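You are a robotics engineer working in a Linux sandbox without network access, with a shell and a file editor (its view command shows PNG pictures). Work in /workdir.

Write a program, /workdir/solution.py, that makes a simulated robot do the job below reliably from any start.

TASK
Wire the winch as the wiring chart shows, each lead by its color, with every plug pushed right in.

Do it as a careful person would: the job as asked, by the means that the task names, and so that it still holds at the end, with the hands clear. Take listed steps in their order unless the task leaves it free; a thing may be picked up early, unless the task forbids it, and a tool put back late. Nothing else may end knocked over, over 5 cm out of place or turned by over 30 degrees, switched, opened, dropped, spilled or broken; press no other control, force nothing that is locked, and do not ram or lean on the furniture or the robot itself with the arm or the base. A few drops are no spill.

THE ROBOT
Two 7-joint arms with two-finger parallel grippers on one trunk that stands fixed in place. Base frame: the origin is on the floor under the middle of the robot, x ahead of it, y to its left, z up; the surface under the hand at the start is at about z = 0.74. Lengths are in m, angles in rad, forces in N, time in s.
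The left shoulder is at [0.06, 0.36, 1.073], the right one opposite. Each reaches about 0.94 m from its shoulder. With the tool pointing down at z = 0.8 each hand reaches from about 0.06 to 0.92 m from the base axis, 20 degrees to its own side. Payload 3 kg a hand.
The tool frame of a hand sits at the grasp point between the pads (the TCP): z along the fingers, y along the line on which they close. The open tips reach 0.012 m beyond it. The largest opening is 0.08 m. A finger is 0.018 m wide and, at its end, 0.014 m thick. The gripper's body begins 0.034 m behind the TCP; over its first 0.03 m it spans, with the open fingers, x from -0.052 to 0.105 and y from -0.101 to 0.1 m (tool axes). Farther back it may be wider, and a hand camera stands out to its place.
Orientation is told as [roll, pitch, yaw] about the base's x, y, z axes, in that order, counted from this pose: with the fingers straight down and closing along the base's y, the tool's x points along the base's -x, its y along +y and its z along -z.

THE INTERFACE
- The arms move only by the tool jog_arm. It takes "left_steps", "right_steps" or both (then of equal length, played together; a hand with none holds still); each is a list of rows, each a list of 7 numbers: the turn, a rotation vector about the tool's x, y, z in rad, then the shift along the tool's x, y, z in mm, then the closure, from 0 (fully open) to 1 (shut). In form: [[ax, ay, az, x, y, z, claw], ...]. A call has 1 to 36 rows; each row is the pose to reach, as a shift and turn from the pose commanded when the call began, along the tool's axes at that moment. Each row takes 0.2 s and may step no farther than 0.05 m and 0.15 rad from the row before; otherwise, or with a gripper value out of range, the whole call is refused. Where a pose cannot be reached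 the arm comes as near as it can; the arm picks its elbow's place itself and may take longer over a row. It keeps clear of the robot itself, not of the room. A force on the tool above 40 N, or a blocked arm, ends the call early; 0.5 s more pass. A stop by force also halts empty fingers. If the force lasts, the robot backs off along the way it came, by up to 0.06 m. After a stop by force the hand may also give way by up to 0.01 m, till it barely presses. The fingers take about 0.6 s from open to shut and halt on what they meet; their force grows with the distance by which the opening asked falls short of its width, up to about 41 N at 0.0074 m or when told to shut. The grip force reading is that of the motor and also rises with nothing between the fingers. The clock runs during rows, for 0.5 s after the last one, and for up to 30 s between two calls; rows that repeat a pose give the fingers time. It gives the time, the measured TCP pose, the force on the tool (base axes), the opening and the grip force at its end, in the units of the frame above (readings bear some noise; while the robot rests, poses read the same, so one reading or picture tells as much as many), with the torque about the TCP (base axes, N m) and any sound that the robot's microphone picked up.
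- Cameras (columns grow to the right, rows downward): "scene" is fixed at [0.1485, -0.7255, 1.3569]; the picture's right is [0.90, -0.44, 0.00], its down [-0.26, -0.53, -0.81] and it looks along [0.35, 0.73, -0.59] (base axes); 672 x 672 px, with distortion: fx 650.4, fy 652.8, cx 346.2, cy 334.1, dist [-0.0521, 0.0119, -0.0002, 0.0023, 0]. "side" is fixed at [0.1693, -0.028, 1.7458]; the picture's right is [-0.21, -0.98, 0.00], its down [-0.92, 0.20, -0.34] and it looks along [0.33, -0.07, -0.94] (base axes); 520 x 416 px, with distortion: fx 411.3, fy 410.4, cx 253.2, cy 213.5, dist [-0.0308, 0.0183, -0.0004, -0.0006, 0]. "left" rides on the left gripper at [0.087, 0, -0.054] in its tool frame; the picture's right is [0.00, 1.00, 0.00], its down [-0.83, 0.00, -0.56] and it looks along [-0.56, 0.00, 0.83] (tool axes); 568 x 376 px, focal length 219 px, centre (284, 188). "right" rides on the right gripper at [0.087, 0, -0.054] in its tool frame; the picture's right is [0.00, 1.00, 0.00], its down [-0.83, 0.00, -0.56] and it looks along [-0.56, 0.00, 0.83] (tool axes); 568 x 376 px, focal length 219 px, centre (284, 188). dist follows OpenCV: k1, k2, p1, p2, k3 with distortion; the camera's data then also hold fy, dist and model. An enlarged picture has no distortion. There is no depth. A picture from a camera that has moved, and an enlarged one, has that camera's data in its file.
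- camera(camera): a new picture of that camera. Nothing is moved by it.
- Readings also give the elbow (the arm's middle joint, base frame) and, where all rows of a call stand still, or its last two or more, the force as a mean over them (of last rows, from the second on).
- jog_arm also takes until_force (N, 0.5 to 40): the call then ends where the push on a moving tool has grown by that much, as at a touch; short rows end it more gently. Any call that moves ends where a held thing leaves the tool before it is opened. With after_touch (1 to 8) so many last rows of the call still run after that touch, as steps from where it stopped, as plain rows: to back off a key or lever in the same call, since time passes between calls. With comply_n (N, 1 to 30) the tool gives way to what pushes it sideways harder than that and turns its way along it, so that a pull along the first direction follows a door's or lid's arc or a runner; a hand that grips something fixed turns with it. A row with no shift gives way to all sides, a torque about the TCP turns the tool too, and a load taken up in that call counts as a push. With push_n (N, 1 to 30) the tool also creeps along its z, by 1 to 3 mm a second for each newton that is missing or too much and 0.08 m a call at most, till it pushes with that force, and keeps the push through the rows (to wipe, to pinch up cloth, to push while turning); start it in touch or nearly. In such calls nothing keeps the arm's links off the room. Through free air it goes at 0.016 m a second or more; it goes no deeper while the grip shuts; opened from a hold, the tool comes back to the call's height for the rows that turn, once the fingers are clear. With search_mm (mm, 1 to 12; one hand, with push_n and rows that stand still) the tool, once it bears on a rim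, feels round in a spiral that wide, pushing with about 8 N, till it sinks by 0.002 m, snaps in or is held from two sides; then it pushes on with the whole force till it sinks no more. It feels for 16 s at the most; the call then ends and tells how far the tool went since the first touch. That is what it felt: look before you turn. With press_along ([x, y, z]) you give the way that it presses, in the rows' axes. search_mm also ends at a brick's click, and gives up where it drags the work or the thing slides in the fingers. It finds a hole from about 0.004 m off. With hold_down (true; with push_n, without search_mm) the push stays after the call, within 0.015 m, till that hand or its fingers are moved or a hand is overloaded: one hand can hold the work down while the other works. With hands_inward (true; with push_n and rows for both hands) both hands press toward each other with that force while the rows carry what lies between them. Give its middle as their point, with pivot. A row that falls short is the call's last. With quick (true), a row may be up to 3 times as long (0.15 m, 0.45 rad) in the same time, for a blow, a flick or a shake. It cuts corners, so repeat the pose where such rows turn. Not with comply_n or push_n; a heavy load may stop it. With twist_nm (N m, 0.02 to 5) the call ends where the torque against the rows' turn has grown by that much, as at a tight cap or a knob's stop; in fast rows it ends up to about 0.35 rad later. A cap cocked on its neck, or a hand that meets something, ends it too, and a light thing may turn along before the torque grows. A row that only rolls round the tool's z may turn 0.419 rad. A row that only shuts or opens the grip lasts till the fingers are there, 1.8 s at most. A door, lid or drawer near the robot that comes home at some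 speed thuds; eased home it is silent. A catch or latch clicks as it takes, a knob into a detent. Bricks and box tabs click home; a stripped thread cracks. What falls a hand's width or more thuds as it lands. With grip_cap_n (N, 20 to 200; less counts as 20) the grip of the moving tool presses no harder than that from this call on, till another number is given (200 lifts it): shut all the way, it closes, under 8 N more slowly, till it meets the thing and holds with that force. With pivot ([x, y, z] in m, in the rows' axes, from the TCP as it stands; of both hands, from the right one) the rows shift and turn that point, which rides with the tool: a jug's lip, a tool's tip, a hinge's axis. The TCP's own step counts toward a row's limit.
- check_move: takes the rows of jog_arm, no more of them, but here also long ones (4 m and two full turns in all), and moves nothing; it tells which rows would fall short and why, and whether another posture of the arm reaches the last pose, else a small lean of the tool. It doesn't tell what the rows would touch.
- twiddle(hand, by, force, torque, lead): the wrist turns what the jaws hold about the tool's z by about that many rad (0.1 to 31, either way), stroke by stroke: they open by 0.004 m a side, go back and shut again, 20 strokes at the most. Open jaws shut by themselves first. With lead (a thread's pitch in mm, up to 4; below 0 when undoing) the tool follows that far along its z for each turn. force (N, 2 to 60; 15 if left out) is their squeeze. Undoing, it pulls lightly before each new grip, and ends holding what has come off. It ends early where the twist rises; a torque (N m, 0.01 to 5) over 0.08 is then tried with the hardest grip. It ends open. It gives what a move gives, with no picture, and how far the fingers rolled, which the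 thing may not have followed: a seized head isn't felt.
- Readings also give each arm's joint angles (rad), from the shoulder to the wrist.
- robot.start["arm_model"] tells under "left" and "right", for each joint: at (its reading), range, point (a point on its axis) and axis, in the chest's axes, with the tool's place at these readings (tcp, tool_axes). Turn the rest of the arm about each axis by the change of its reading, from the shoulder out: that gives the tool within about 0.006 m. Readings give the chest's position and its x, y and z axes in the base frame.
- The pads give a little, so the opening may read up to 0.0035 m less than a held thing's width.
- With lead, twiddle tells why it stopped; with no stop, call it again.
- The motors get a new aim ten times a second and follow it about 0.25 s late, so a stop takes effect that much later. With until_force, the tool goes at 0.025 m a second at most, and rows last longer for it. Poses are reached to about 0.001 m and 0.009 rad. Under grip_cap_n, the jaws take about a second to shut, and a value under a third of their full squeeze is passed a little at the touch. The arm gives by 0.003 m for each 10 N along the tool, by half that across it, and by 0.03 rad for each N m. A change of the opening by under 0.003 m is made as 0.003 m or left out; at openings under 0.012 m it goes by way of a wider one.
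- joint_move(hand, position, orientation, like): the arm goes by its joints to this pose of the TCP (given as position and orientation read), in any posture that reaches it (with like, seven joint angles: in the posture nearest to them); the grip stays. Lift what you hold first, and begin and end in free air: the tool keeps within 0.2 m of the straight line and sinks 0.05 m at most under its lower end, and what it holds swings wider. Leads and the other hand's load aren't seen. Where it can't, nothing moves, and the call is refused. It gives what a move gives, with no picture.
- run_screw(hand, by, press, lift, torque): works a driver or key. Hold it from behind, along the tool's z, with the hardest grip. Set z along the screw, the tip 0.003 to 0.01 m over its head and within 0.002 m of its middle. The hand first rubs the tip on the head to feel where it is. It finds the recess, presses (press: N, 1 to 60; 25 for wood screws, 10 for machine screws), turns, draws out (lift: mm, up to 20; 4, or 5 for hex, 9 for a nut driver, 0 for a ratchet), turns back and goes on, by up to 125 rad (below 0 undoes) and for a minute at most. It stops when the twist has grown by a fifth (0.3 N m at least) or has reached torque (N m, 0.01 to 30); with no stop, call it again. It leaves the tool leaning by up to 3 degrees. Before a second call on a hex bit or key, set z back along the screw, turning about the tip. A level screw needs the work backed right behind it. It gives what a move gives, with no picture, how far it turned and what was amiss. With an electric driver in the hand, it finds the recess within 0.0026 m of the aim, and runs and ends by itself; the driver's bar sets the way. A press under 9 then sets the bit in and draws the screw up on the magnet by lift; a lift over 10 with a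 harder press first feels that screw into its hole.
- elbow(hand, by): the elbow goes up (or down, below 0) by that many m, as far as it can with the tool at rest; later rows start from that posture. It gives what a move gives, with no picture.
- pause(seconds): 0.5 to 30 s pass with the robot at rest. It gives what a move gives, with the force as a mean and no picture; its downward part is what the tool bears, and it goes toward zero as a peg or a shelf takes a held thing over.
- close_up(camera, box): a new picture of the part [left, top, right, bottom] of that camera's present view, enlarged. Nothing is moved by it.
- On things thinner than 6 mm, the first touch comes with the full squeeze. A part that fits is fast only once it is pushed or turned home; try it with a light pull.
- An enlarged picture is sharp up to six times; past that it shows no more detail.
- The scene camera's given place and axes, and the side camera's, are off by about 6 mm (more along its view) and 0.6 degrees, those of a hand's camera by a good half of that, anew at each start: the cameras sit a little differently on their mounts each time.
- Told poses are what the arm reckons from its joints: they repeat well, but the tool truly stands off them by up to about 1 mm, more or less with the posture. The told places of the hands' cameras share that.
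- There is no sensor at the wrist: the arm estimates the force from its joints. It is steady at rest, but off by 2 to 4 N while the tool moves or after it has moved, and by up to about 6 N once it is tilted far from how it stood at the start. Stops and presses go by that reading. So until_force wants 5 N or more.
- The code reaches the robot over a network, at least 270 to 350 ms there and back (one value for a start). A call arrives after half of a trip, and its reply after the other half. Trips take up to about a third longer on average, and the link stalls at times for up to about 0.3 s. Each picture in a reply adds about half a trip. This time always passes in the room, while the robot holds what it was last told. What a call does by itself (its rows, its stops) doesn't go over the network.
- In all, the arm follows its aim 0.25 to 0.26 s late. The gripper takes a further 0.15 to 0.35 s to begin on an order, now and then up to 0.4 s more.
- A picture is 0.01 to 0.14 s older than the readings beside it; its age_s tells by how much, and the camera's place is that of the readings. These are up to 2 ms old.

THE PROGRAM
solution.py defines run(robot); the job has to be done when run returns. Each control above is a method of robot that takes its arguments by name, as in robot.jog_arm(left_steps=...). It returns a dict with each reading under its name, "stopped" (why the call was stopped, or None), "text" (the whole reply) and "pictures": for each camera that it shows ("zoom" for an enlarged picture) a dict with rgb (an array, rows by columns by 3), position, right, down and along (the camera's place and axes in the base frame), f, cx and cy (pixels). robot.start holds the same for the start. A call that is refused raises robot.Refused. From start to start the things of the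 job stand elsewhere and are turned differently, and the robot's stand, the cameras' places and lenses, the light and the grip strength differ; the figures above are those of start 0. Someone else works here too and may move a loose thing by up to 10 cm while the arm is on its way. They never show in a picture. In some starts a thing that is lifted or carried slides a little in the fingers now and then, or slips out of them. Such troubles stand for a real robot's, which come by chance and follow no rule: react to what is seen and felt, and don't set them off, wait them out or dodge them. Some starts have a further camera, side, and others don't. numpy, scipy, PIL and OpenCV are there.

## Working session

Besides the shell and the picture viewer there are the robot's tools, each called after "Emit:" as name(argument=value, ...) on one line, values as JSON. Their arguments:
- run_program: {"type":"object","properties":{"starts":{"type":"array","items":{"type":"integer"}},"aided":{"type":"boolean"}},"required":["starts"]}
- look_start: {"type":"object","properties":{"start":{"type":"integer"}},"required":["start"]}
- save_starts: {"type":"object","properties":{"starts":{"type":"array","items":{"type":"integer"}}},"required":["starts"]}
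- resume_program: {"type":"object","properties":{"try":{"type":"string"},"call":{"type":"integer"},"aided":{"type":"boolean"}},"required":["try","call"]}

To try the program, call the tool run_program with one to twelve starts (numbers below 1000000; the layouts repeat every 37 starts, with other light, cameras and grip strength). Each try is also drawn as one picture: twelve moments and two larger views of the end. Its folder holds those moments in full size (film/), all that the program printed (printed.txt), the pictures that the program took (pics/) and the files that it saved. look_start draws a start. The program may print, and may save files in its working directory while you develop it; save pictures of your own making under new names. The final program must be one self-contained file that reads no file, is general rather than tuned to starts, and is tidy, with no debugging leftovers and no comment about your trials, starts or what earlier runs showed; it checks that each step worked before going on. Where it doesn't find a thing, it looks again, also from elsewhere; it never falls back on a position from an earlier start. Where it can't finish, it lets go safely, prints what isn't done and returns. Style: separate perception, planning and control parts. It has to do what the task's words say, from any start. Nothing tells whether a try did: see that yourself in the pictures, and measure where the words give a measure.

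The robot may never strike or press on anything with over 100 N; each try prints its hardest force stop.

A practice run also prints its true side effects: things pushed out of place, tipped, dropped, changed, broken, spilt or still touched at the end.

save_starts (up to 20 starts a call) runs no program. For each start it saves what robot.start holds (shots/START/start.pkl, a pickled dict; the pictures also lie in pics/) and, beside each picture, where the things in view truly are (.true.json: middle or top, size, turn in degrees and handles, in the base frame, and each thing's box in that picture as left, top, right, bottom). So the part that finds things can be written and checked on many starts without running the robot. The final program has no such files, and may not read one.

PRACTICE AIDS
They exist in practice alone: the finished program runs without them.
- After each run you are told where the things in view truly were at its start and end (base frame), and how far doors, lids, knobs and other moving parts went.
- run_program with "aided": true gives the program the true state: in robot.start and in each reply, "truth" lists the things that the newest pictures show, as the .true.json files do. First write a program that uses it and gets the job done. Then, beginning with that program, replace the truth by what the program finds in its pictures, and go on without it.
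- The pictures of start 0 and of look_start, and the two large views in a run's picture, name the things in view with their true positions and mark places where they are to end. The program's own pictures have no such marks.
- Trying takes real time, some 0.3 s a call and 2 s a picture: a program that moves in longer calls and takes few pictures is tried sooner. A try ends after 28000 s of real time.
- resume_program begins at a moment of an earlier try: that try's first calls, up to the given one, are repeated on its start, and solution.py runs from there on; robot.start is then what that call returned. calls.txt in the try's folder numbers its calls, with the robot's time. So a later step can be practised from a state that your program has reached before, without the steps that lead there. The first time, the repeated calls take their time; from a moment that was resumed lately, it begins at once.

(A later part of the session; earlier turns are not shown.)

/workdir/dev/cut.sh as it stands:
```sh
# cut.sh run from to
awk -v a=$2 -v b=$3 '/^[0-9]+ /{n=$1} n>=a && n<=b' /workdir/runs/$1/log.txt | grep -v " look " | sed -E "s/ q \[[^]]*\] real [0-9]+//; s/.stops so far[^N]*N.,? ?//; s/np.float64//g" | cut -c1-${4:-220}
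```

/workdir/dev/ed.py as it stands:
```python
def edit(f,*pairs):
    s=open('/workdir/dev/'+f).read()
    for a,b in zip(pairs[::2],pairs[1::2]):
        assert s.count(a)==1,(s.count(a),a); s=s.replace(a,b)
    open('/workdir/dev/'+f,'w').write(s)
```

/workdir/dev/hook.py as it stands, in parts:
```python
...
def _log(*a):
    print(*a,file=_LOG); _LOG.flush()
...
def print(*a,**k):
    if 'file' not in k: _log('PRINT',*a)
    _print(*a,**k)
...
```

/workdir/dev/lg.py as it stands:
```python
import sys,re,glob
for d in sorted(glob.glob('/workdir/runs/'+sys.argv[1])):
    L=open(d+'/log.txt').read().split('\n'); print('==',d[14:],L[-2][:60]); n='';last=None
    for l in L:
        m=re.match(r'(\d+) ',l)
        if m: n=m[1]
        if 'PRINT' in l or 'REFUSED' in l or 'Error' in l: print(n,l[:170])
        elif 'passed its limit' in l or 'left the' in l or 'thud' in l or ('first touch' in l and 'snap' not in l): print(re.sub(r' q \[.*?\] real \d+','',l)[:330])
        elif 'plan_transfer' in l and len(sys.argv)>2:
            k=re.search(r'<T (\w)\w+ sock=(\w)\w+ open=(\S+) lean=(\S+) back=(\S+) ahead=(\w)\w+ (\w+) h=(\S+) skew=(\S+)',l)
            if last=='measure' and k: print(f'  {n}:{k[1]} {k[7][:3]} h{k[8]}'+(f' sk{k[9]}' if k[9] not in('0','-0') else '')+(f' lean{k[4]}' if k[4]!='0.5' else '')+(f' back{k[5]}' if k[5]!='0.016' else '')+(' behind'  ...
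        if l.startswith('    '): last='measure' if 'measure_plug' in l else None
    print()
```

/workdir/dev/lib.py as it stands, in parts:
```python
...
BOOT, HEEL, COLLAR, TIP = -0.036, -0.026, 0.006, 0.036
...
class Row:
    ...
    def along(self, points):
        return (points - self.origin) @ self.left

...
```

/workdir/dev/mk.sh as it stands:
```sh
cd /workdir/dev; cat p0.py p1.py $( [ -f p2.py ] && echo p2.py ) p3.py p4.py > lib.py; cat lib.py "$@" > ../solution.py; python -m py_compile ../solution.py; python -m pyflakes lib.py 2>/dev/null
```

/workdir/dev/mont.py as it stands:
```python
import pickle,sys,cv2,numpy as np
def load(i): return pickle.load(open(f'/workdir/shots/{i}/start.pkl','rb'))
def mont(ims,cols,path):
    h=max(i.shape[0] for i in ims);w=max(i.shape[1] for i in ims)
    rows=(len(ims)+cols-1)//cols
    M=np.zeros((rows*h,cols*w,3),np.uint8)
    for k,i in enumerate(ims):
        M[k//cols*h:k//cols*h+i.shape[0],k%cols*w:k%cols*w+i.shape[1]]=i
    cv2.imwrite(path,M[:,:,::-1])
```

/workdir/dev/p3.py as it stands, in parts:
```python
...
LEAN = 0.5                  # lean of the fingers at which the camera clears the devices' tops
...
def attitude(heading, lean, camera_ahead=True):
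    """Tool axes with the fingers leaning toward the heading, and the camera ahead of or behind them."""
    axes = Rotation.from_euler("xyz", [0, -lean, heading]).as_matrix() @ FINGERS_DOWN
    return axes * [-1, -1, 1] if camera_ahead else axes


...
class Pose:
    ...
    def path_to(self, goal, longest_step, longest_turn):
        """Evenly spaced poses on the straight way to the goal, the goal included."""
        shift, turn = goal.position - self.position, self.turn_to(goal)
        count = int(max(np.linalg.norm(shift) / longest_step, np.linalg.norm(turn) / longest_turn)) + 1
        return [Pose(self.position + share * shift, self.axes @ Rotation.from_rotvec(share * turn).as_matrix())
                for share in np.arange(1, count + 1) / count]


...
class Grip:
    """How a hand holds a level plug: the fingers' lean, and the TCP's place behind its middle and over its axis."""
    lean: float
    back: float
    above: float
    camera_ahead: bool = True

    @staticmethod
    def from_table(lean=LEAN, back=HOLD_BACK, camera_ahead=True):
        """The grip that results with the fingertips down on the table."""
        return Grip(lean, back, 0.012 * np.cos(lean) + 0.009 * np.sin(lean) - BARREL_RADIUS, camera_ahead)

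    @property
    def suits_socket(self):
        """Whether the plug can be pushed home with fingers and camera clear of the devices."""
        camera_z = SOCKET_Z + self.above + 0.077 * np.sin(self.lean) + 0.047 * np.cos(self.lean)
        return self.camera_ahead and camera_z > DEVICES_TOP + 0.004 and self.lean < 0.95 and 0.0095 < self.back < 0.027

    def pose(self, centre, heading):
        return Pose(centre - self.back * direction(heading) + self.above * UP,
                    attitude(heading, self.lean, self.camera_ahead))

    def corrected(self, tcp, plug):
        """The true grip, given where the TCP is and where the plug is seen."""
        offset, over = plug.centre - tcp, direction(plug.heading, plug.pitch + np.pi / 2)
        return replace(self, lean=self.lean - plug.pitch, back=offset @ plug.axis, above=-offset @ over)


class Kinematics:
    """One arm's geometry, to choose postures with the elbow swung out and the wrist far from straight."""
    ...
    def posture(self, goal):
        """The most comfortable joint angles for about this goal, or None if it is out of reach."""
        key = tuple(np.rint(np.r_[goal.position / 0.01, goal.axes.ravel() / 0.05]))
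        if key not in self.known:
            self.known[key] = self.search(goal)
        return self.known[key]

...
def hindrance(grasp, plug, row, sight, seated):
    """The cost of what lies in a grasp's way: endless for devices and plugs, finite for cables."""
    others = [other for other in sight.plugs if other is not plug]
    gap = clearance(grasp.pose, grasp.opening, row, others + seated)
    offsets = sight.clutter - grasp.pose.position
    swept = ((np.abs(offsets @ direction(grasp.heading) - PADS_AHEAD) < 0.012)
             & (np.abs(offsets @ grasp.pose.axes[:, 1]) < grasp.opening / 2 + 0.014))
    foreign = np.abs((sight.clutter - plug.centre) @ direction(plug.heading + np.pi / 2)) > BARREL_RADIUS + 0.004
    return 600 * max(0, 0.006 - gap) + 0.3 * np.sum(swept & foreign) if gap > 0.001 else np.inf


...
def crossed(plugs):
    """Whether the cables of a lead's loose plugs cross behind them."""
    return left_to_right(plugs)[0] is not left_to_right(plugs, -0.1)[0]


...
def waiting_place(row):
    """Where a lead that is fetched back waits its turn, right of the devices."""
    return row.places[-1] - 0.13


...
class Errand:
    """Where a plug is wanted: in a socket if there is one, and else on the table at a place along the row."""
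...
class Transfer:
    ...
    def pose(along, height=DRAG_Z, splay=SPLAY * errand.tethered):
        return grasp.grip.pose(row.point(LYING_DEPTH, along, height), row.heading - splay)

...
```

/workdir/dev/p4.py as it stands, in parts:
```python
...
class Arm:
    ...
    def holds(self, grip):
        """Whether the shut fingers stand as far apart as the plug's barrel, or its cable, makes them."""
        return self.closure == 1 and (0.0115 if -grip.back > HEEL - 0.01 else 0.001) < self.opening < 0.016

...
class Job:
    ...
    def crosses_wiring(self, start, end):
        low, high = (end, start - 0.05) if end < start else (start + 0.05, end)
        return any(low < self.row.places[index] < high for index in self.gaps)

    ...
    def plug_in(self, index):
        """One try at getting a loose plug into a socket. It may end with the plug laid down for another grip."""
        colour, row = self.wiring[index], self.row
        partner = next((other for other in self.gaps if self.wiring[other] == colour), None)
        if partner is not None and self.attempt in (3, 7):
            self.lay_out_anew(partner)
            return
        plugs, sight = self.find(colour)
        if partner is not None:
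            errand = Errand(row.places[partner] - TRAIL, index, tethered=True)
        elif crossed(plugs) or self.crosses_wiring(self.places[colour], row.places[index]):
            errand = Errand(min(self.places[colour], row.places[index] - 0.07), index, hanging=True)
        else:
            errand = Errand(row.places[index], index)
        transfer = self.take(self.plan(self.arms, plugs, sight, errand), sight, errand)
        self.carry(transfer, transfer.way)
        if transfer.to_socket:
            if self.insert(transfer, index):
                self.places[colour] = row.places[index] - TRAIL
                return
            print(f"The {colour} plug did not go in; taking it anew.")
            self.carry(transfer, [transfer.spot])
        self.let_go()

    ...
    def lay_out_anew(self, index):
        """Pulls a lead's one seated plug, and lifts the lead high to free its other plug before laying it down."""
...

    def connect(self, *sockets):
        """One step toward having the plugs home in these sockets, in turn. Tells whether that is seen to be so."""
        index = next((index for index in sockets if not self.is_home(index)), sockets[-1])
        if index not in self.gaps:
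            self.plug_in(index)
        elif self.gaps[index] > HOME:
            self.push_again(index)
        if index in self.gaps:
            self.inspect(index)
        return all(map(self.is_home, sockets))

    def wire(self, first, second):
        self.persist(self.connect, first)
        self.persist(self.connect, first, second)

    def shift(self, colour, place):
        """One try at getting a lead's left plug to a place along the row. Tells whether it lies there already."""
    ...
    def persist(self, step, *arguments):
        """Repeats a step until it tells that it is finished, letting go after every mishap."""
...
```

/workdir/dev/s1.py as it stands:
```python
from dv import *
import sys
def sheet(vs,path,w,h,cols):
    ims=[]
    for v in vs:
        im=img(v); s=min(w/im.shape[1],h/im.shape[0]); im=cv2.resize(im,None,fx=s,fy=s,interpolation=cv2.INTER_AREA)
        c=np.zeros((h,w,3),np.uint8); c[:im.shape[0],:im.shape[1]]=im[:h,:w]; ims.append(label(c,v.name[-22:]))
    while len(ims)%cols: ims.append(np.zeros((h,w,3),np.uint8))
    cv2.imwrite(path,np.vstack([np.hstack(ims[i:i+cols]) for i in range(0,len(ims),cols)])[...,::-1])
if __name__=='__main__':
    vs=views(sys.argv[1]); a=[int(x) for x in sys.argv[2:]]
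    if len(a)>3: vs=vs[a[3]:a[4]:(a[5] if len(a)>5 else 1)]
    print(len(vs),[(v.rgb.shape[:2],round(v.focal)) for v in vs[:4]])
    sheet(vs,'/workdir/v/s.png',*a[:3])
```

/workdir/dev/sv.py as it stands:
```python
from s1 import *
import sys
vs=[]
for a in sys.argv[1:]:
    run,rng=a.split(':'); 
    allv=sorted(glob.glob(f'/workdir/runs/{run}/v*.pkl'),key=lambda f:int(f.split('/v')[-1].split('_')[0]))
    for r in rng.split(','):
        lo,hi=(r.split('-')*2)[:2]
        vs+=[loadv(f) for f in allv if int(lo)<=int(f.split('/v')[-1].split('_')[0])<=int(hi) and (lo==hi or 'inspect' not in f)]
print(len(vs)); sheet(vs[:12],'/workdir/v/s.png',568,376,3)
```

View /workdir/v/s.png

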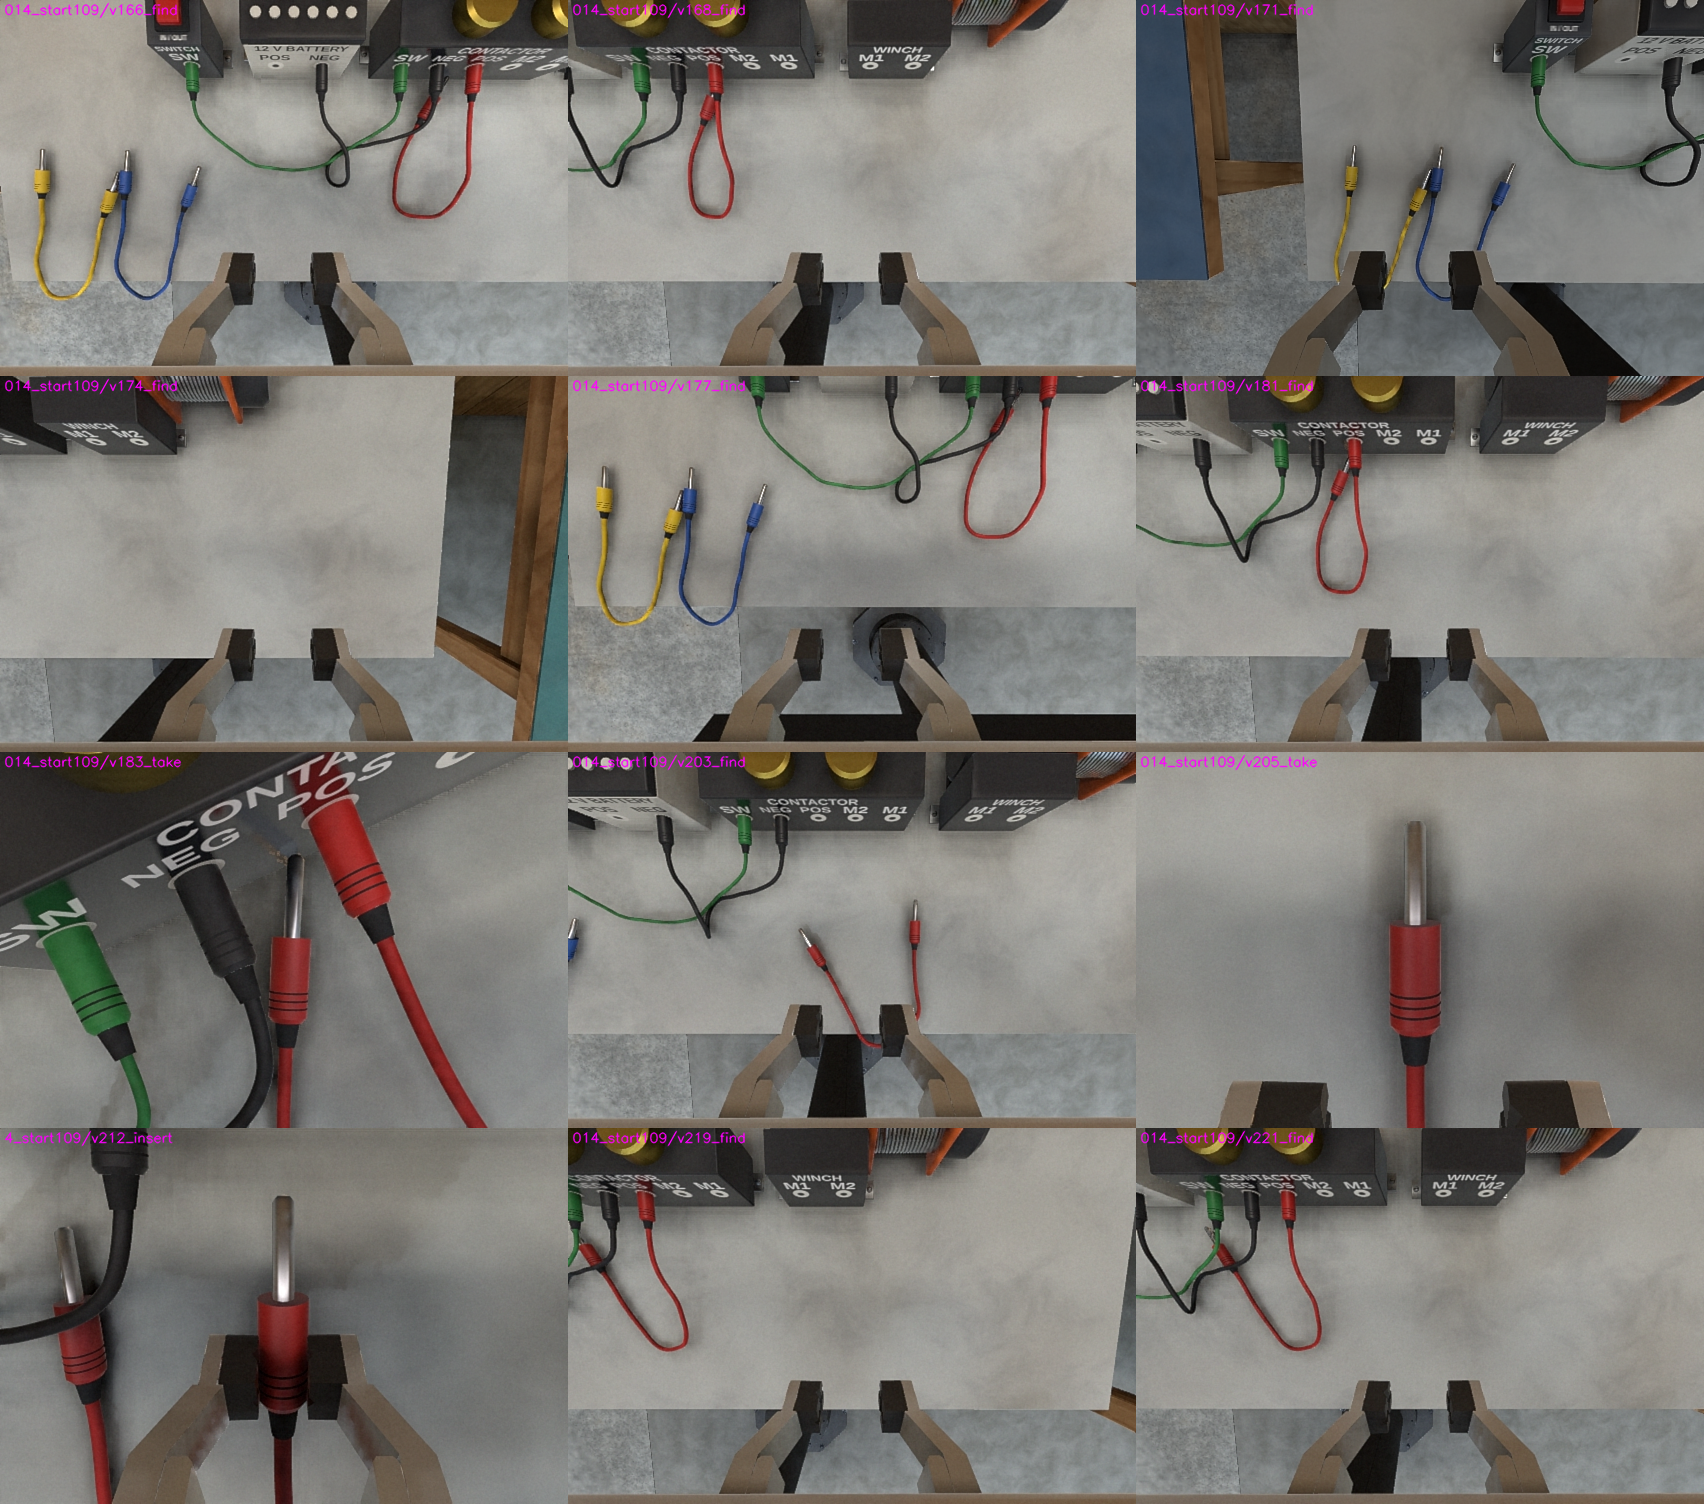

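```bash
cd /workdir/dev && python - <<'E'
from ed import edit
edit('p3.py',
'''    @property
    def suits_socket(self):''','''    @property
    def on_cable(self):
        return -self.back < BOOT

    @property
    def suits_socket(self):''',
'''    """The cost of what lies in a grasp's way: endless for devices and plugs, finite for cables."""
''','''    """The cost of what lies in a grasp's way: endless for devices and plugs, finite for cables."""
    beside = [row.along(other.centre) - row.along(grasp.pose.position) for other in seated]
    if grasp.grip.on_cable and seated and min(beside) < 0.04 and max(beside) > -0.04:
        return np.inf   # the fingers could not tell this cable from one that is wired
''')
edit('p4.py',
"(0.0115 if -grip.back > HEEL - 0.01 else 0.001)","(0.001 if grip.on_cable else 0.0115)",
'''        if partner is not None and self.attempt in (3, 7):
            self.lay_out_anew(partner)
            return
''','''        if self.attempt in (3, 7) and colour in self.places and self.make_room(colour, partner):
            return
''',
'''        elif crossed(plugs) or self.crosses_wiring(self.places[colour], row.places[index]):
            errand = Errand(min(self.places[colour], row.places[index] - 0.07), index, hanging=True)
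        else:
            errand = Errand(row.places[index], index)
''','''        elif self.crosses_wiring(self.places[colour], row.places[index]):
            errand = Errand(row.places[index] - 0.07, index, hanging=True)
        elif crossed(plugs) and self.attempt < 2:
            errand = Errand(self.places[colour], hanging=True)
        else:
            plugs, errand = plugs[:1], Errand(row.places[index], index)
''',
'''    def connect(self, *sockets):''','''    def make_room(self, colour, partner):
        """Frees a plug that cannot be taken, by moving a loose lead near it or its own. Tells whether one was moved."""
        wired = {self.wiring[index] for index in self.gaps}
        distances = {name: abs(place - self.places[colour]) for name, place in self.places.items()
                     if name not in wired and place < self.row.places[0]}
        for name in sorted(distances, key=distances.get):
            if distances[name] < 0.15 and not self.shift(name, max(self.places[name] - 0.15, waiting_place(self.row))):
                return True
        if partner is not None:
            self.lay_out_anew(partner)
        return partner is not None

    def connect(self, *sockets):''',
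'''        self.persist(self.connect, first)
        self.persist(self.connect, first, second)
''','''        self.persist(self.connect, first)
        if first in self.gaps:
            self.persist(self.connect, first, second)
''')
E
cat > force.py <<'E'

# ===== experiment: crossed rule off for one start =====
_run2=run
def run(robot):
    global crossed
    import os
    _log('cwd',os.getcwd(),robot.start['left_position'])
    if _SIG(robot): crossed=lambda plugs:False
    _run2(robot)
E
head -3 ../runs/014_start109/calls.txt | cut -c1-200; ls ../runs/014_start109 | grep -v "^v[0-9]"; python - <<'E'
import json,glob
for r in ('012_start72','013_start109'):
    f=sorted(glob.glob(f'/workdir/runs/{r}/pics/*.json'))[:4]; print(f)
    for g in f[:4]:
        j=json.load(open(g)); print({k:j[k] for k in ('position','f') if k in j} if isinstance(j,dict) else '')
E
```

```text
1 1.3 s jog_arm
2 1.6 s close_up
3 2.0 s close_up
calls.txt
film
film.png
log.txt
pics
printed.txt
solution.py
['/workdir/runs/012_start72/pics/000_left.json', '/workdir/runs/012_start72/pics/000_right.json', '/workdir/runs/012_start72/pics/000_scene.json', '/workdir/runs/012_start72/pics/000_side.json']
{'position': [0.3963, 0.2441, 1.0861], 'f': 219.0}
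{'position': [0.5064, -0.2489, 1.1171], 'f': 219.0}
{'position': [0.081, -0.5774, 1.3915], 'f': 777.5}
{'position': [0.2796, -0.0546, 1.7656], 'f': 345.1}
['/workdir/runs/013_start109/pics/000_left.json', '/workdir/runs/013_start109/pics/000_right.json', '/workdir/runs/013_start109/pics/000_scene.json', '/workdir/runs/013_start109/pics/000_side.json']
{'position': [0.3939, 0.2168, 1.1412], 'f': 219.0}
{'position': [0.5003, -0.2621, 1.092], 'f': 219.0}
{'position': [0.6679, 0.6077, 1.5466], 'f': 584.1}
{'position': [0.3564, -0.0333, 1.7873], 'f': 445.4}
```

```bash
cd /workdir/dev && sed -i "s/if _SIG(robot): crossed/if abs(robot.start['pictures']['scene']['position'][0]-0.6679)<0.001: crossed/" force.py && sh mk.sh hook.py force.py; python -c "import lib"
```

```text
(no output)
```

Emit:
run_program(starts=[109,146,96,133,76,78], aided=true)

```text
start 109: the program ran to its end; ended at 813 s after 410 calls; force stops 0; side effects: none; picture: runs/015_start109/film.png
truly, at the start (base frame, m): green winch lead middle [0.488, 0.039, 0.743]; green bullet plug middle [0.603, 0.005, 0.747], turned -122.0 degrees; green bullet plug middle [0.569, -0.049, 0.747], turned -122.0 degrees; red winch lead middle [0.399, -0.23, 0.745]; red bullet plug middle [0.514, -0.24, 0.747], turned 92.0 degrees; red bullet plug middle [0.479, -0.298, 0.75], turned 41.0 degrees; black winch lead middle [0.456, -0.155, 0.744]; black bullet plug middle [0.567, -0.11, 0.747], turned -83.0 degrees; black bullet plug middle [0.574, -0.173, 0.747], turned -83.0 degrees; yellow winch lead middle [0.439, 0.29, 0.744]; yellow bullet plug middle [0.553, 0.324, 0.747], turned -89.0 degrees; yellow bullet plug middle [0.555, 0.26, 0.747], turned -89.0 degrees; blue winch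 lead middle [0.505, 0.187, 0.744]; blue bullet plug middle [0.622, 0.214, 0.747], turned -92.0 degrees; blue bullet plug middle [0.619, 0.151, 0.747], turned -92.0 degrees
truly, at the end (base frame, m): green winch lead middle [0.596, 0.224, 0.766]; green bullet plug middle [0.684, 0.345, 0.782], turned -90.0 degrees; green bullet plug middle [0.684, 0.09, 0.782], turned -90.0 degrees; red winch lead middle [0.595, 0.131, 0.764]; red bullet plug middle [0.684, 0.243, 0.782], turned 91.0 degrees; red bullet plug middle [0.684, 0.0, 0.782], turned 89.0 degrees; black winch lead middle [0.607, 0.14, 0.772]; black bullet plug middle [0.684, 0.045, 0.782], turned -91.0 degrees; black bullet plug middle [0.684, 0.187, 0.782], turned -90.0 degrees; yellow winch lead middle [0.572, -0.137, 0.763]; yellow bullet plug middle [0.684, -0.09, 0.782], turned -90.0 degrees; yellow bullet plug middle [0.684, -0.189, 0.782], turned -90.0 degrees; blue winch lead middle [0.588, -0.134, 0.772]; blue bullet plug middle [0.684, -0.241, 0.782], turned -91.0 degrees; blue bullet plug middle [0.684, -0.045, 0.782], turned -90.0 degrees
Trying again: no hand can take the red plug.
Trying again: no hand can take the red plug.
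Trying again: no hand can take the red plug.
Laying the red lead out anew.
Trying again: the right hand fell short: stopped in row 4 (right hand): the held thing left the tool; the commanded pose is now the measured one.
Trying again: something lies in the fingers' way to the yellow plug.
Trying again: something lies in the fingers' way to the yellow plug.
Trying again: something lies in the fingers' way to the yellow plug.
Laying the yellow lead out anew.
All plugs are home.

start 146: the program ran to its end; ended at 678 s after 345 calls; force stops 1, the hardest at 40 N; side effects: none; picture: runs/015_start146/film.png
truly, at the start (base frame, m): green winch lead middle [0.488, 0.039, 0.743]; green bullet plug middle [0.603, 0.005, 0.747], turned -122.0 degrees; green bullet plug middle [0.569, -0.049, 0.747], turned -122.0 degrees; red winch lead middle [0.399, -0.23, 0.745]; red bullet plug middle [0.514, -0.24, 0.747], turned 92.0 degrees; red bullet plug middle [0.479, -0.298, 0.75], turned 41.0 degrees; black winch lead middle [0.456, -0.155, 0.744]; black bullet plug middle [0.567, -0.11, 0.747], turned -83.0 degrees; black bullet plug middle [0.574, -0.173, 0.747], turned -83.0 degrees; yellow winch lead middle [0.439, 0.29, 0.744]; yellow bullet plug middle [0.553, 0.324, 0.747], turned -89.0 degrees; yellow bullet plug middle [0.555, 0.26, 0.747], turned -89.0 degrees; blue winch lead middle [0.505, 0.187, 0.744]; blue bullet plug middle [0.622, 0.214, 0.747], turned -92.0 degrees; blue bullet plug middle [0.619, 0.151, 0.747], turned -92.0 degrees
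truly, at the end (base frame, m): green winch lead middle [0.597, 0.224, 0.764]; green bullet plug middle [0.684, 0.345, 0.782], turned -90.0 degrees; green bullet plug middle [0.684, 0.09, 0.782], turned -90.0 degrees; red winch lead middle [0.599, 0.131, 0.765]; red bullet plug middle [0.684, 0.243, 0.782], turned 91.0 degrees; red bullet plug middle [0.684, 0.0, 0.782], turned 89.0 degrees; black winch lead middle [0.606, 0.138, 0.773]; black bullet plug middle [0.684, 0.045, 0.782], turned -91.0 degrees; black bullet plug middle [0.684, 0.187, 0.782], turned -90.0 degrees; yellow winch lead middle [0.589, -0.152, 0.761]; yellow bullet plug middle [0.684, -0.189, 0.782], turned -91.0 degrees; yellow bullet plug middle [0.684, -0.09, 0.782], turned -90.0 degrees; blue winch lead middle [0.59, -0.129, 0.773]; blue bullet plug middle [0.684, -0.241, 0.782], turned -90.0 degrees; blue bullet plug middle [0.684, -0.045, 0.782], turned -90.0 degrees
Trying again: the right hand fell short: stopped in row 4 (right hand): the held thing left the tool; the commanded pose is now the measured one.
All plugs are home.

start 96: the program ran to its end; ended at 954 s after 459 calls; force stops 0; side effects: none; picture: runs/015_start96/film.png
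truly, at the start (base frame, m): green winch lead middle [0.578, -0.05, 0.745]; green bullet plug middle [0.659, 0.04, 0.747], turned -56.0 degrees; green bullet plug middle [0.687, -0.009, 0.748], turned -55.0 degrees; red winch lead middle [0.588, -0.274, 0.744]; red bullet plug middle [0.697, -0.223, 0.747], turned -80.0 degrees; red bullet plug middle [0.707, -0.286, 0.747], turned -80.0 degrees; black winch lead middle [0.614, -0.102, 0.745]; black bullet plug middle [0.732, -0.081, 0.747], turned -94.0 degrees; black bullet plug middle [0.726, -0.142, 0.747], turned -94.0 degrees; yellow winch lead middle [0.588, 0.241, 0.744]; yellow bullet plug middle [0.698, 0.289, 0.747], turned -81.0 degrees; yellow bullet plug middle [0.707, 0.226, 0.747], turned -82.0 degrees; blue winch lead middle [0.53, 0.123, 0.745]; blue bullet plug middle [0.642, 0.135, 0.748], turned 105.0 degrees; blue bullet plug middle [0.631, 0.09, 0.751], turned 63.0 degrees
truly, at the end (base frame, m): green winch lead middle [0.694, 0.218, 0.765]; green bullet plug middle [0.784, 0.345, 0.782], turned -90.0 degrees; green bullet plug middle [0.784, 0.09, 0.782], turned -90.0 degrees; red winch lead middle [0.694, 0.123, 0.769]; red bullet plug middle [0.784, 0.0, 0.782], turned -91.0 degrees; red bullet plug middle [0.784, 0.243, 0.782], turned -90.0 degrees; black winch lead middle [0.675, 0.115, 0.762]; black bullet plug middle [0.784, 0.187, 0.782], turned -90.0 degrees; black bullet plug middle [0.784, 0.045, 0.782], turned -90.0 degrees; yellow winch lead middle [0.671, -0.138, 0.766]; yellow bullet plug middle [0.784, -0.09, 0.782], turned -90.0 degrees; yellow bullet plug middle [0.784, -0.189, 0.782], turned -90.0 degrees; blue winch lead middle [0.679, -0.143, 0.771]; blue bullet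 plug middle [0.784, -0.045, 0.782], turned -89.0 degrees; blue bullet plug middle [0.784, -0.241, 0.782], turned -90.0 degrees
Trying again: something lies in the fingers' way to the yellow plug.
Trying again: something lies in the fingers' way to the yellow plug.
Trying again: something lies in the fingers' way to the yellow plug.
Laying the yellow lead out anew.
All plugs are home.

start 133: the program ran to its end; ended at 883 s after 412 calls; force stops 1, the hardest at 40 N; side effects: none; picture: runs/015_start133/film.png
truly, at the start (base frame, m): green winch lead middle [0.578, -0.05, 0.745]; green bullet plug middle [0.659, 0.04, 0.747], turned -56.0 degrees; green bullet plug middle [0.687, -0.009, 0.748], turned -55.0 degrees; red winch lead middle [0.588, -0.274, 0.744]; red bullet plug middle [0.697, -0.223, 0.747], turned -80.0 degrees; red bullet plug middle [0.707, -0.286, 0.747], turned -80.0 degrees; black winch lead middle [0.614, -0.102, 0.745]; black bullet plug middle [0.732, -0.081, 0.747], turned -94.0 degrees; black bullet plug middle [0.726, -0.142, 0.747], turned -94.0 degrees; yellow winch lead middle [0.588, 0.241, 0.744]; yellow bullet plug middle [0.698, 0.289, 0.747], turned -81.0 degrees; yellow bullet plug middle [0.707, 0.226, 0.747], turned -82.0 degrees; blue winch lead middle [0.53, 0.123, 0.745]; blue bullet plug middle [0.642, 0.135, 0.748], turned 105.0 degrees; blue bullet plug middle [0.631, 0.09, 0.751], turned 63.0 degrees
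truly, at the end (base frame, m): green winch lead middle [0.694, 0.218, 0.764]; green bullet plug middle [0.784, 0.345, 0.782], turned -90.0 degrees; green bullet plug middle [0.784, 0.09, 0.782], turned -91.0 degrees; red winch lead middle [0.695, 0.124, 0.769]; red bullet plug middle [0.784, 0.0, 0.782], turned -91.0 degrees; red bullet plug middle [0.784, 0.243, 0.782], turned -90.0 degrees; black winch lead middle [0.675, 0.117, 0.762]; black bullet plug middle [0.784, 0.187, 0.782], turned -90.0 degrees; black bullet plug middle [0.784, 0.045, 0.782], turned -90.0 degrees; yellow winch lead middle [0.689, -0.155, 0.762]; yellow bullet plug middle [0.784, -0.189, 0.782], turned -91.0 degrees; yellow bullet plug middle [0.784, -0.09, 0.782], turned -89.0 degrees; blue winch lead middle [0.689, -0.131, 0.781]; blue bullet plug middle [0.784, -0.045, 0.782], turned 90.0 degrees; blue bullet plug middle [0.784, -0.241, 0.782], turned 89.0 degrees
Trying again: no hand can take the blue plug.
Trying again: no hand can take the blue plug.
Trying again: no hand can take the blue plug.
Laying the blue lead out anew.
All plugs are home.

start 76: the program ran to its end; ended at 21 s after 18 calls; force stops 0; side effects: none; picture: runs/015_start76/film.png
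truly, at the start (base frame, m): green winch lead middle [0.56, 0.063, 0.743]; green bullet plug middle [0.674, 0.099, 0.747], turned -88.0 degrees; green bullet plug middle [0.677, 0.035, 0.747], turned -88.0 degrees; red winch lead middle [0.52, -0.206, 0.744]; red bullet plug middle [0.626, -0.151, 0.747], turned -78.0 degrees; red bullet plug middle [0.639, -0.214, 0.747], turned -78.0 degrees; black winch lead middle [0.55, -0.034, 0.744]; black bullet plug middle [0.669, -0.04, 0.747], turned -108.0 degrees; black bullet plug middle [0.649, -0.1, 0.747], turned -108.0 degrees; yellow winch lead middle [0.565, 0.348, 0.744]; yellow bullet plug middle [0.675, 0.395, 0.747], turned -83.0 degrees; yellow bullet plug middle [0.683, 0.331, 0.747], turned -83.0 degrees; blue winch lead middle [0.521, 0.185, 0.744]; blue bullet plug middle [0.634, 0.223, 0.747], turned -87.0 degrees; blue bullet plug middle [0.638, 0.159, 0.747], turned -87.0 degrees
truly, at the end (base frame, m): green winch lead middle [0.56, 0.063, 0.743]; green bullet plug middle [0.674, 0.099, 0.747], turned -88.0 degrees; green bullet plug middle [0.677, 0.035, 0.747], turned -88.0 degrees; red winch lead middle [0.52, -0.206, 0.744]; red bullet plug middle [0.626, -0.151, 0.747], turned -78.0 degrees; red bullet plug middle [0.639, -0.214, 0.747], turned -78.0 degrees; black winch lead middle [0.55, -0.034, 0.744]; black bullet plug middle [0.669, -0.04, 0.747], turned -108.0 degrees; black bullet plug middle [0.649, -0.1, 0.747], turned -108.0 degrees; yellow winch lead middle [0.565, 0.348, 0.744]; yellow bullet plug middle [0.675, 0.395, 0.747], turned -83.0 degrees; yellow bullet plug middle [0.683, 0.331, 0.747], turned -83.0 degrees; blue winch lead middle [0.521, 0.185, 0.744]; blue bullet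 plug middle [0.634, 0.223, 0.747], turned -87.0 degrees; blue bullet plug middle [0.638, 0.159, 0.747], turned -87.0 degrees
Stopping: a call was refused: it found no way there; nothing moved.
Not done: green in socket 1 from the left, red in socket 2 from the left, black in socket 3 from the left, green in socket 4 from the left, black in socket 5 from the left, red in socket 6 from the left, blue in socket 7 from the left, yellow in socket 8 from the left, yellow in socket 9 from the left, blue in socket 10 from the left.

start 78: the program ran to its end; ended at 650 s after 318 calls; force stops 0; side effects: none; picture: runs/015_start78/film.png
truly, at the start (base frame, m): green winch lead middle [0.534, 0.037, 0.743]; green bullet plug middle [0.654, 0.053, 0.747], turned -95.0 degrees; green bullet plug middle [0.644, -0.01, 0.747], turned -99.0 degrees; red winch lead middle [0.594, -0.334, 0.744]; red bullet plug middle [0.712, -0.313, 0.747], turned -96.0 degrees; red bullet plug middle [0.706, -0.377, 0.747], turned -96.0 degrees; black winch lead middle [0.533, -0.05, 0.744]; black bullet plug middle [0.651, -0.069, 0.747], turned -115.0 degrees; black bullet plug middle [0.624, -0.127, 0.747], turned -115.0 degrees; yellow winch lead middle [0.512, 0.318, 0.744]; yellow bullet plug middle [0.624, 0.359, 0.747], turned -86.0 degrees; yellow bullet plug middle [0.629, 0.295, 0.747], turned -86.0 degrees; blue winch lead middle [0.538, 0.122, 0.745]; blue bullet plug middle [0.628, 0.199, 0.747], turned -65.0 degrees; blue bullet plug middle [0.655, 0.147, 0.747], turned -64.0 degrees
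truly, at the end (base frame, m): green winch lead middle [0.644, 0.22, 0.766]; green bullet plug middle [0.734, 0.345, 0.782], turned -90.0 degrees; green bullet plug middle [0.734, 0.09, 0.782], turned -90.0 degrees; red winch lead middle [0.645, 0.124, 0.766]; red bullet plug middle [0.734, 0.0, 0.782], turned -91.0 degrees; red bullet plug middle [0.734, 0.243, 0.782], turned -89.0 degrees; black winch lead middle [0.654, 0.137, 0.769]; black bullet plug middle [0.734, 0.045, 0.782], turned -91.0 degrees; black bullet plug middle [0.734, 0.187, 0.782], turned -90.0 degrees; yellow winch lead middle [0.638, -0.151, 0.762]; yellow bullet plug middle [0.734, -0.189, 0.782], turned -91.0 degrees; yellow bullet plug middle [0.734, -0.09, 0.782], turned -89.0 degrees; blue winch lead middle [0.638, -0.13, 0.776]; blue bullet plug middle [0.734, -0.241, 0.782], turned -91.0 degrees; blue bullet plug middle [0.734, -0.045, 0.782], turned -90.0 degrees
Trying again: the right hand fell short: stopped in row 4 (right hand): the held thing left the tool; the commanded pose is now the measured one.
All plugs are home.
```

```bash
cd /workdir/dev; sh cut.sh 015_start76 10 19 150; sed -n '/^1[0-9] jm/p' ../runs/015_start76/log.txt | sed -E 's/.*q (\[[^]]*\]).*/\1/'; python lg.py '015*' v | grep -v "PRINT\|start76" | sed -E 's/(lean|back)([0-9]\.[0-9]{3})[0-9]+/\1\2/g' | cut -c1-700
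```

```text
11 jm r t 15.9 [0.5422, -0.0366, 0.8998] [-0.002, 1.096, -3.139] w 0.0801 F [-2.1, -2.2, 0.3] 
13 jm r t 17.7 [0.5015, 0.013, 1.0] [-0.002, 1.396, -3.137] w 0.0801 F [-0.9, -2.4, -0.5] 
    read_chart 0.1s [green, red, black, green, black, red, blue, yellow, yellow, blue] 
15 REFUSED a call was refused: it found no way there; nothing moved
PRINT Stopping: a call was refused: it found no way there; nothing moved.
16 jog2 r t 19.8 [0.5016, 0.0131, 0.9999] [0.002, 1.398, -3.133] w 0.0801 F [-0.7, -2.3, -0.4] 
17 jog1 r t 20.8 [0.5016, 0.0131, 0.9999] [0.002, 1.398, -3.133] w 0.0801 F [-0.7, -2.2, -0.3] 
18 REFUSED a call was refused: it found no way there; nothing moved
PRINT Not done: green in socket 1 from the left, red in socket 2 from the left, black in socket 3 from the left, green in socket 4 from the left, blac
real total 33
[-0.61, 1.02, 1.33, 2.42, -2.46, 1.41, -1.03]
[-0.51, 0.9, 1.48, 2.48, -2.47, 1.69, -0.97]
== 015_start109 real total 1409
  176:r red h-6;  194:l red h-65 lean0.65;  211:l blu h-21 relay;  231:r blu h7 relay;235 jog4 r t 471.5 [0.5418, -0.246, 0.8145] [0.004, 0.503, -3.021] w 0.0 F [0.4, 0.8, 0.8] ['stopped in row 4 (right hand): the held thing left the tool; the commanded pose is now the']

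== 015_start133 real total 1562
  27:l yel h8 relay;  44:l blu h14 back0.004 relay;  61:l gre h34;  78:l gre h-57 back0.05 relay;  90:l gre h-32 back0.05 relay;  102:l gre h-33 back0.05 relay;104 jog16 l t 222.1 [0.6295, 0.2473, 0.755] [-0.002, 0.497, 2.559] w 0.0234 F [1.2, 0.2, -0.2] ['stops so far: 1, the hardest at 40 N', 'stopped in row 16 (left hand): the force on the tool passed its limit at 40 N (the reading']

== 015_start146 real total 1150
  42:l yel h1 relay;  59:l blu h-2 relay;  76:l gre h-32;  94:l gre h-77;  114:r bla h7;  130:r bla h-63;  148:r red h2 relay;152 jog4 r t 294.7 [0.4976, -0.2413, 0.8149] [0.002, 0.501, -3.105] w 0.0 F [-1.8, -0.2, -1.2] ['stopped in row 4 (right hand): the held thing left the tool; the commanded pose is now the']
  158:r red h-4 back0.004 relay;  174:r red h16;  192:l red h-88;  209:l blu h-24 relay;  229:r blu h4 relay;231 jog16 r t 460.2 [0.5451, -0.2483, 0.7554] [0.0, 0.495, -3.065] w 0.0308 F [-1.2, -0.8, -1.3] ['stops so far: 1, the hardest at 40 N', 'stopped in row 16 (right hand): the force on the tool passed its limit at 40 N (the readin']

15 15 REFUSED a call was refused: it found no way there; nothing moved
18 18 REFUSED a call was refused: it found no way there; nothing moved

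== 015_start78 real total 1065
  28:l yel h5 relay;  45:l blu h25 relay;  62:l gre h-6;  80:l gre h-72;  100:r bla h-25;  118:l bla h-59;  136:r red h-6 lean0.8;  155:l red h-67;  172:l blu h-25 relay;  193:r blu h5 relay;  209:l yel h-24;  235:r yel h69;239 jog4 r t 493.9 [0.5828, 0.0483, 0.8151] [0.002, 0.499, -1.941] w 0.0 F [-1.0, -0.5, 1.1] ['stopped in row 4 (right hand): the held thing left the tool; the commanded pose is now the']

== 015_start96 real total 1679
```

```bash
cd /workdir/dev && cat > a_.py <<'E'
from dv import *
st=pickle.load(open('/workdir/shots/2/start.pkl','rb')); K=Kinematics(st,'right')
a=Pose(np.array([0.5015, 0.013, 1.0]),attitude(0,1.4)); b=Pose(np.array([0.45,-0.6,1.05]),attitude(-0.3,LEAN))
print(K.posture(a))
for p in a.path_to(b,0.6,1.2)+a.path_to(b,0.16,1.2): print(p.position,K.posture(p))
print(K.limits.T)
E
python a_.py; for r in 013_start107 015_start78 013_start75 012_start71; do grep -E "^1[3-6] jm" ../runs/$r/log.txt | sed -E 's/ w .*q / /' | cut -c1-140; done; grep -E "^(7|9) " ../runs/015_start76/log.txt | cut -c1-200; python sv.py 015_start96:100-135 015_start133:325-372
```

```text
[-0.5133  1.0034  1.4908  2.4911 -2.5306  1.7537 -1.0293]
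[ 0.4758 -0.2935  1.025 ] [-2.0972  0.8315  2.1794  2.8815 -2.0491  0.7501 -1.3157]
[ 0.45 -0.6   1.05] [-2.5508  1.0171  1.9639  2.6326 -1.2266  0.8163 -2.6077]
[ 0.4886 -0.1402  1.0125] [-1.2987  0.7356  1.9229  2.7572 -2.2211  1.2445 -0.9656]
[ 0.4758 -0.2935  1.025 ] [-2.0972  0.8315  2.1794  2.8815 -2.0491  0.7501 -1.3157]
[ 0.4629 -0.4467  1.0375] [-2.4231  1.0804  2.026   2.8602 -1.66    0.7161 -2.0623]
[ 0.45 -0.6   1.05] [-2.5508  1.0171  1.9639  2.6326 -1.2266  0.8163 -2.6077]
[[-2.8623 -1.7279 -2.8623  0.1047 -2.8623 -0.576  -3.6477]
 [ 2.8623  1.7279  2.8623  3.0369  2.8623  3.1241  2.0769]]
13 jm r t 17.8 [0.497, -0.0054, 1.0003] [-0.026, 1.396, 3.119] [-0.59, 1.01, 1.52, 2.55, -2.55, 1.75, -1.03] real 2 
15 jm r t 22.5 [0.4493, -0.6002, 1.0503] [-0.003, 0.499, 2.843] [-2.54, 1.04, 1.96, 2.63, -1.24, 0.84, -2.6] real 5 
16 jm l t 27.2 [0.5378, 0.1239, 0.9002] [-0.007, 1.098, 3.135] [-0.83, 0.72, 1.33, 2.57, -2.46, 1.16, -0.86] real 6 
13 jm r t 18.0 [0.5044, -0.0211, 1.0] [-0.014, 1.4, 3.107] [-0.62, 0.9, 1.52, 2.55, -2.48, 1.69, -0.96] real 1 
15 jm r t 22.8 [0.45, -0.5998, 1.0499] [0.005, 0.496, 2.845] [-2.53, 1.04, 1.96, 2.63, -1.24, 0.85, -2.6] real 5 
16 jm l t 27.5 [0.5473, 0.1085, 0.9003] [-0.01, 1.101, 3.114] [-0.78, 0.76, 1.31, 2.52, -2.47, 1.17, -0.89] real 6 
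13 jm r t 18.8 [0.5561, 0.0319, 1.0001] [-0.03, 1.4, 3.117] [-0.35, 0.7, 1.28, 2.29, -2.38, 1.46, -0.87] real 1 
15 jm r t 23.1 [0.5027, -0.2841, 1.0252] [-0.065, 0.953, 2.946] [-1.94, 0.81, 2.07, 2.8, -2.08, 0.79, -1.3] real 4 
16 jm r t 25.9 [0.4502, -0.6002, 1.0503] [-0.002, 0.501, 2.843] [-2.54, 1.04, 1.96, 2.63, -1.24, 0.84, -2.6] real 3 
13 jm r t 17.5 [0.5532, -0.0464, 1.0] [-0.028, 1.398, 3.114] [-0.67, 0.62, 1.43, 2.48, -2.44, 1.38, -0.82] real 2 
15 jm r t 22.1 [0.4497, -0.5995, 1.0501] [0.0, 0.501, 2.842] [-2.54, 1.04, 1.96, 2.63, -1.25, 0.84, -2.6] real 5 
16 jm l t 26.8 [0.5939, 0.0836, 0.9002] [0.007, 1.099, -3.138] [-0.74, 1.02, 1.3, 2.37, -2.53, 1.26, -1.08] real 6 
7 jog5 l t 8.8 [0.5803, 0.3932, 0.9596] [0.0, -0.146, -0.497] w 0.0801 F [0.1, -3.0, 2.0] q [0.14, 0.03, -0.21, 2.38, 0.15, 0.61, -0.69] real 3 
9 jog5 r t 11.0 [0.5829, -0.2864, 0.9601] [0.0, -0.147, 0.506] w 0.0801 F [-0.2, -1.1, -0.2] q [0.33, 0.04, -0.2, 2.37, 0.11, 0.6, -0.46] real 2 
14
```

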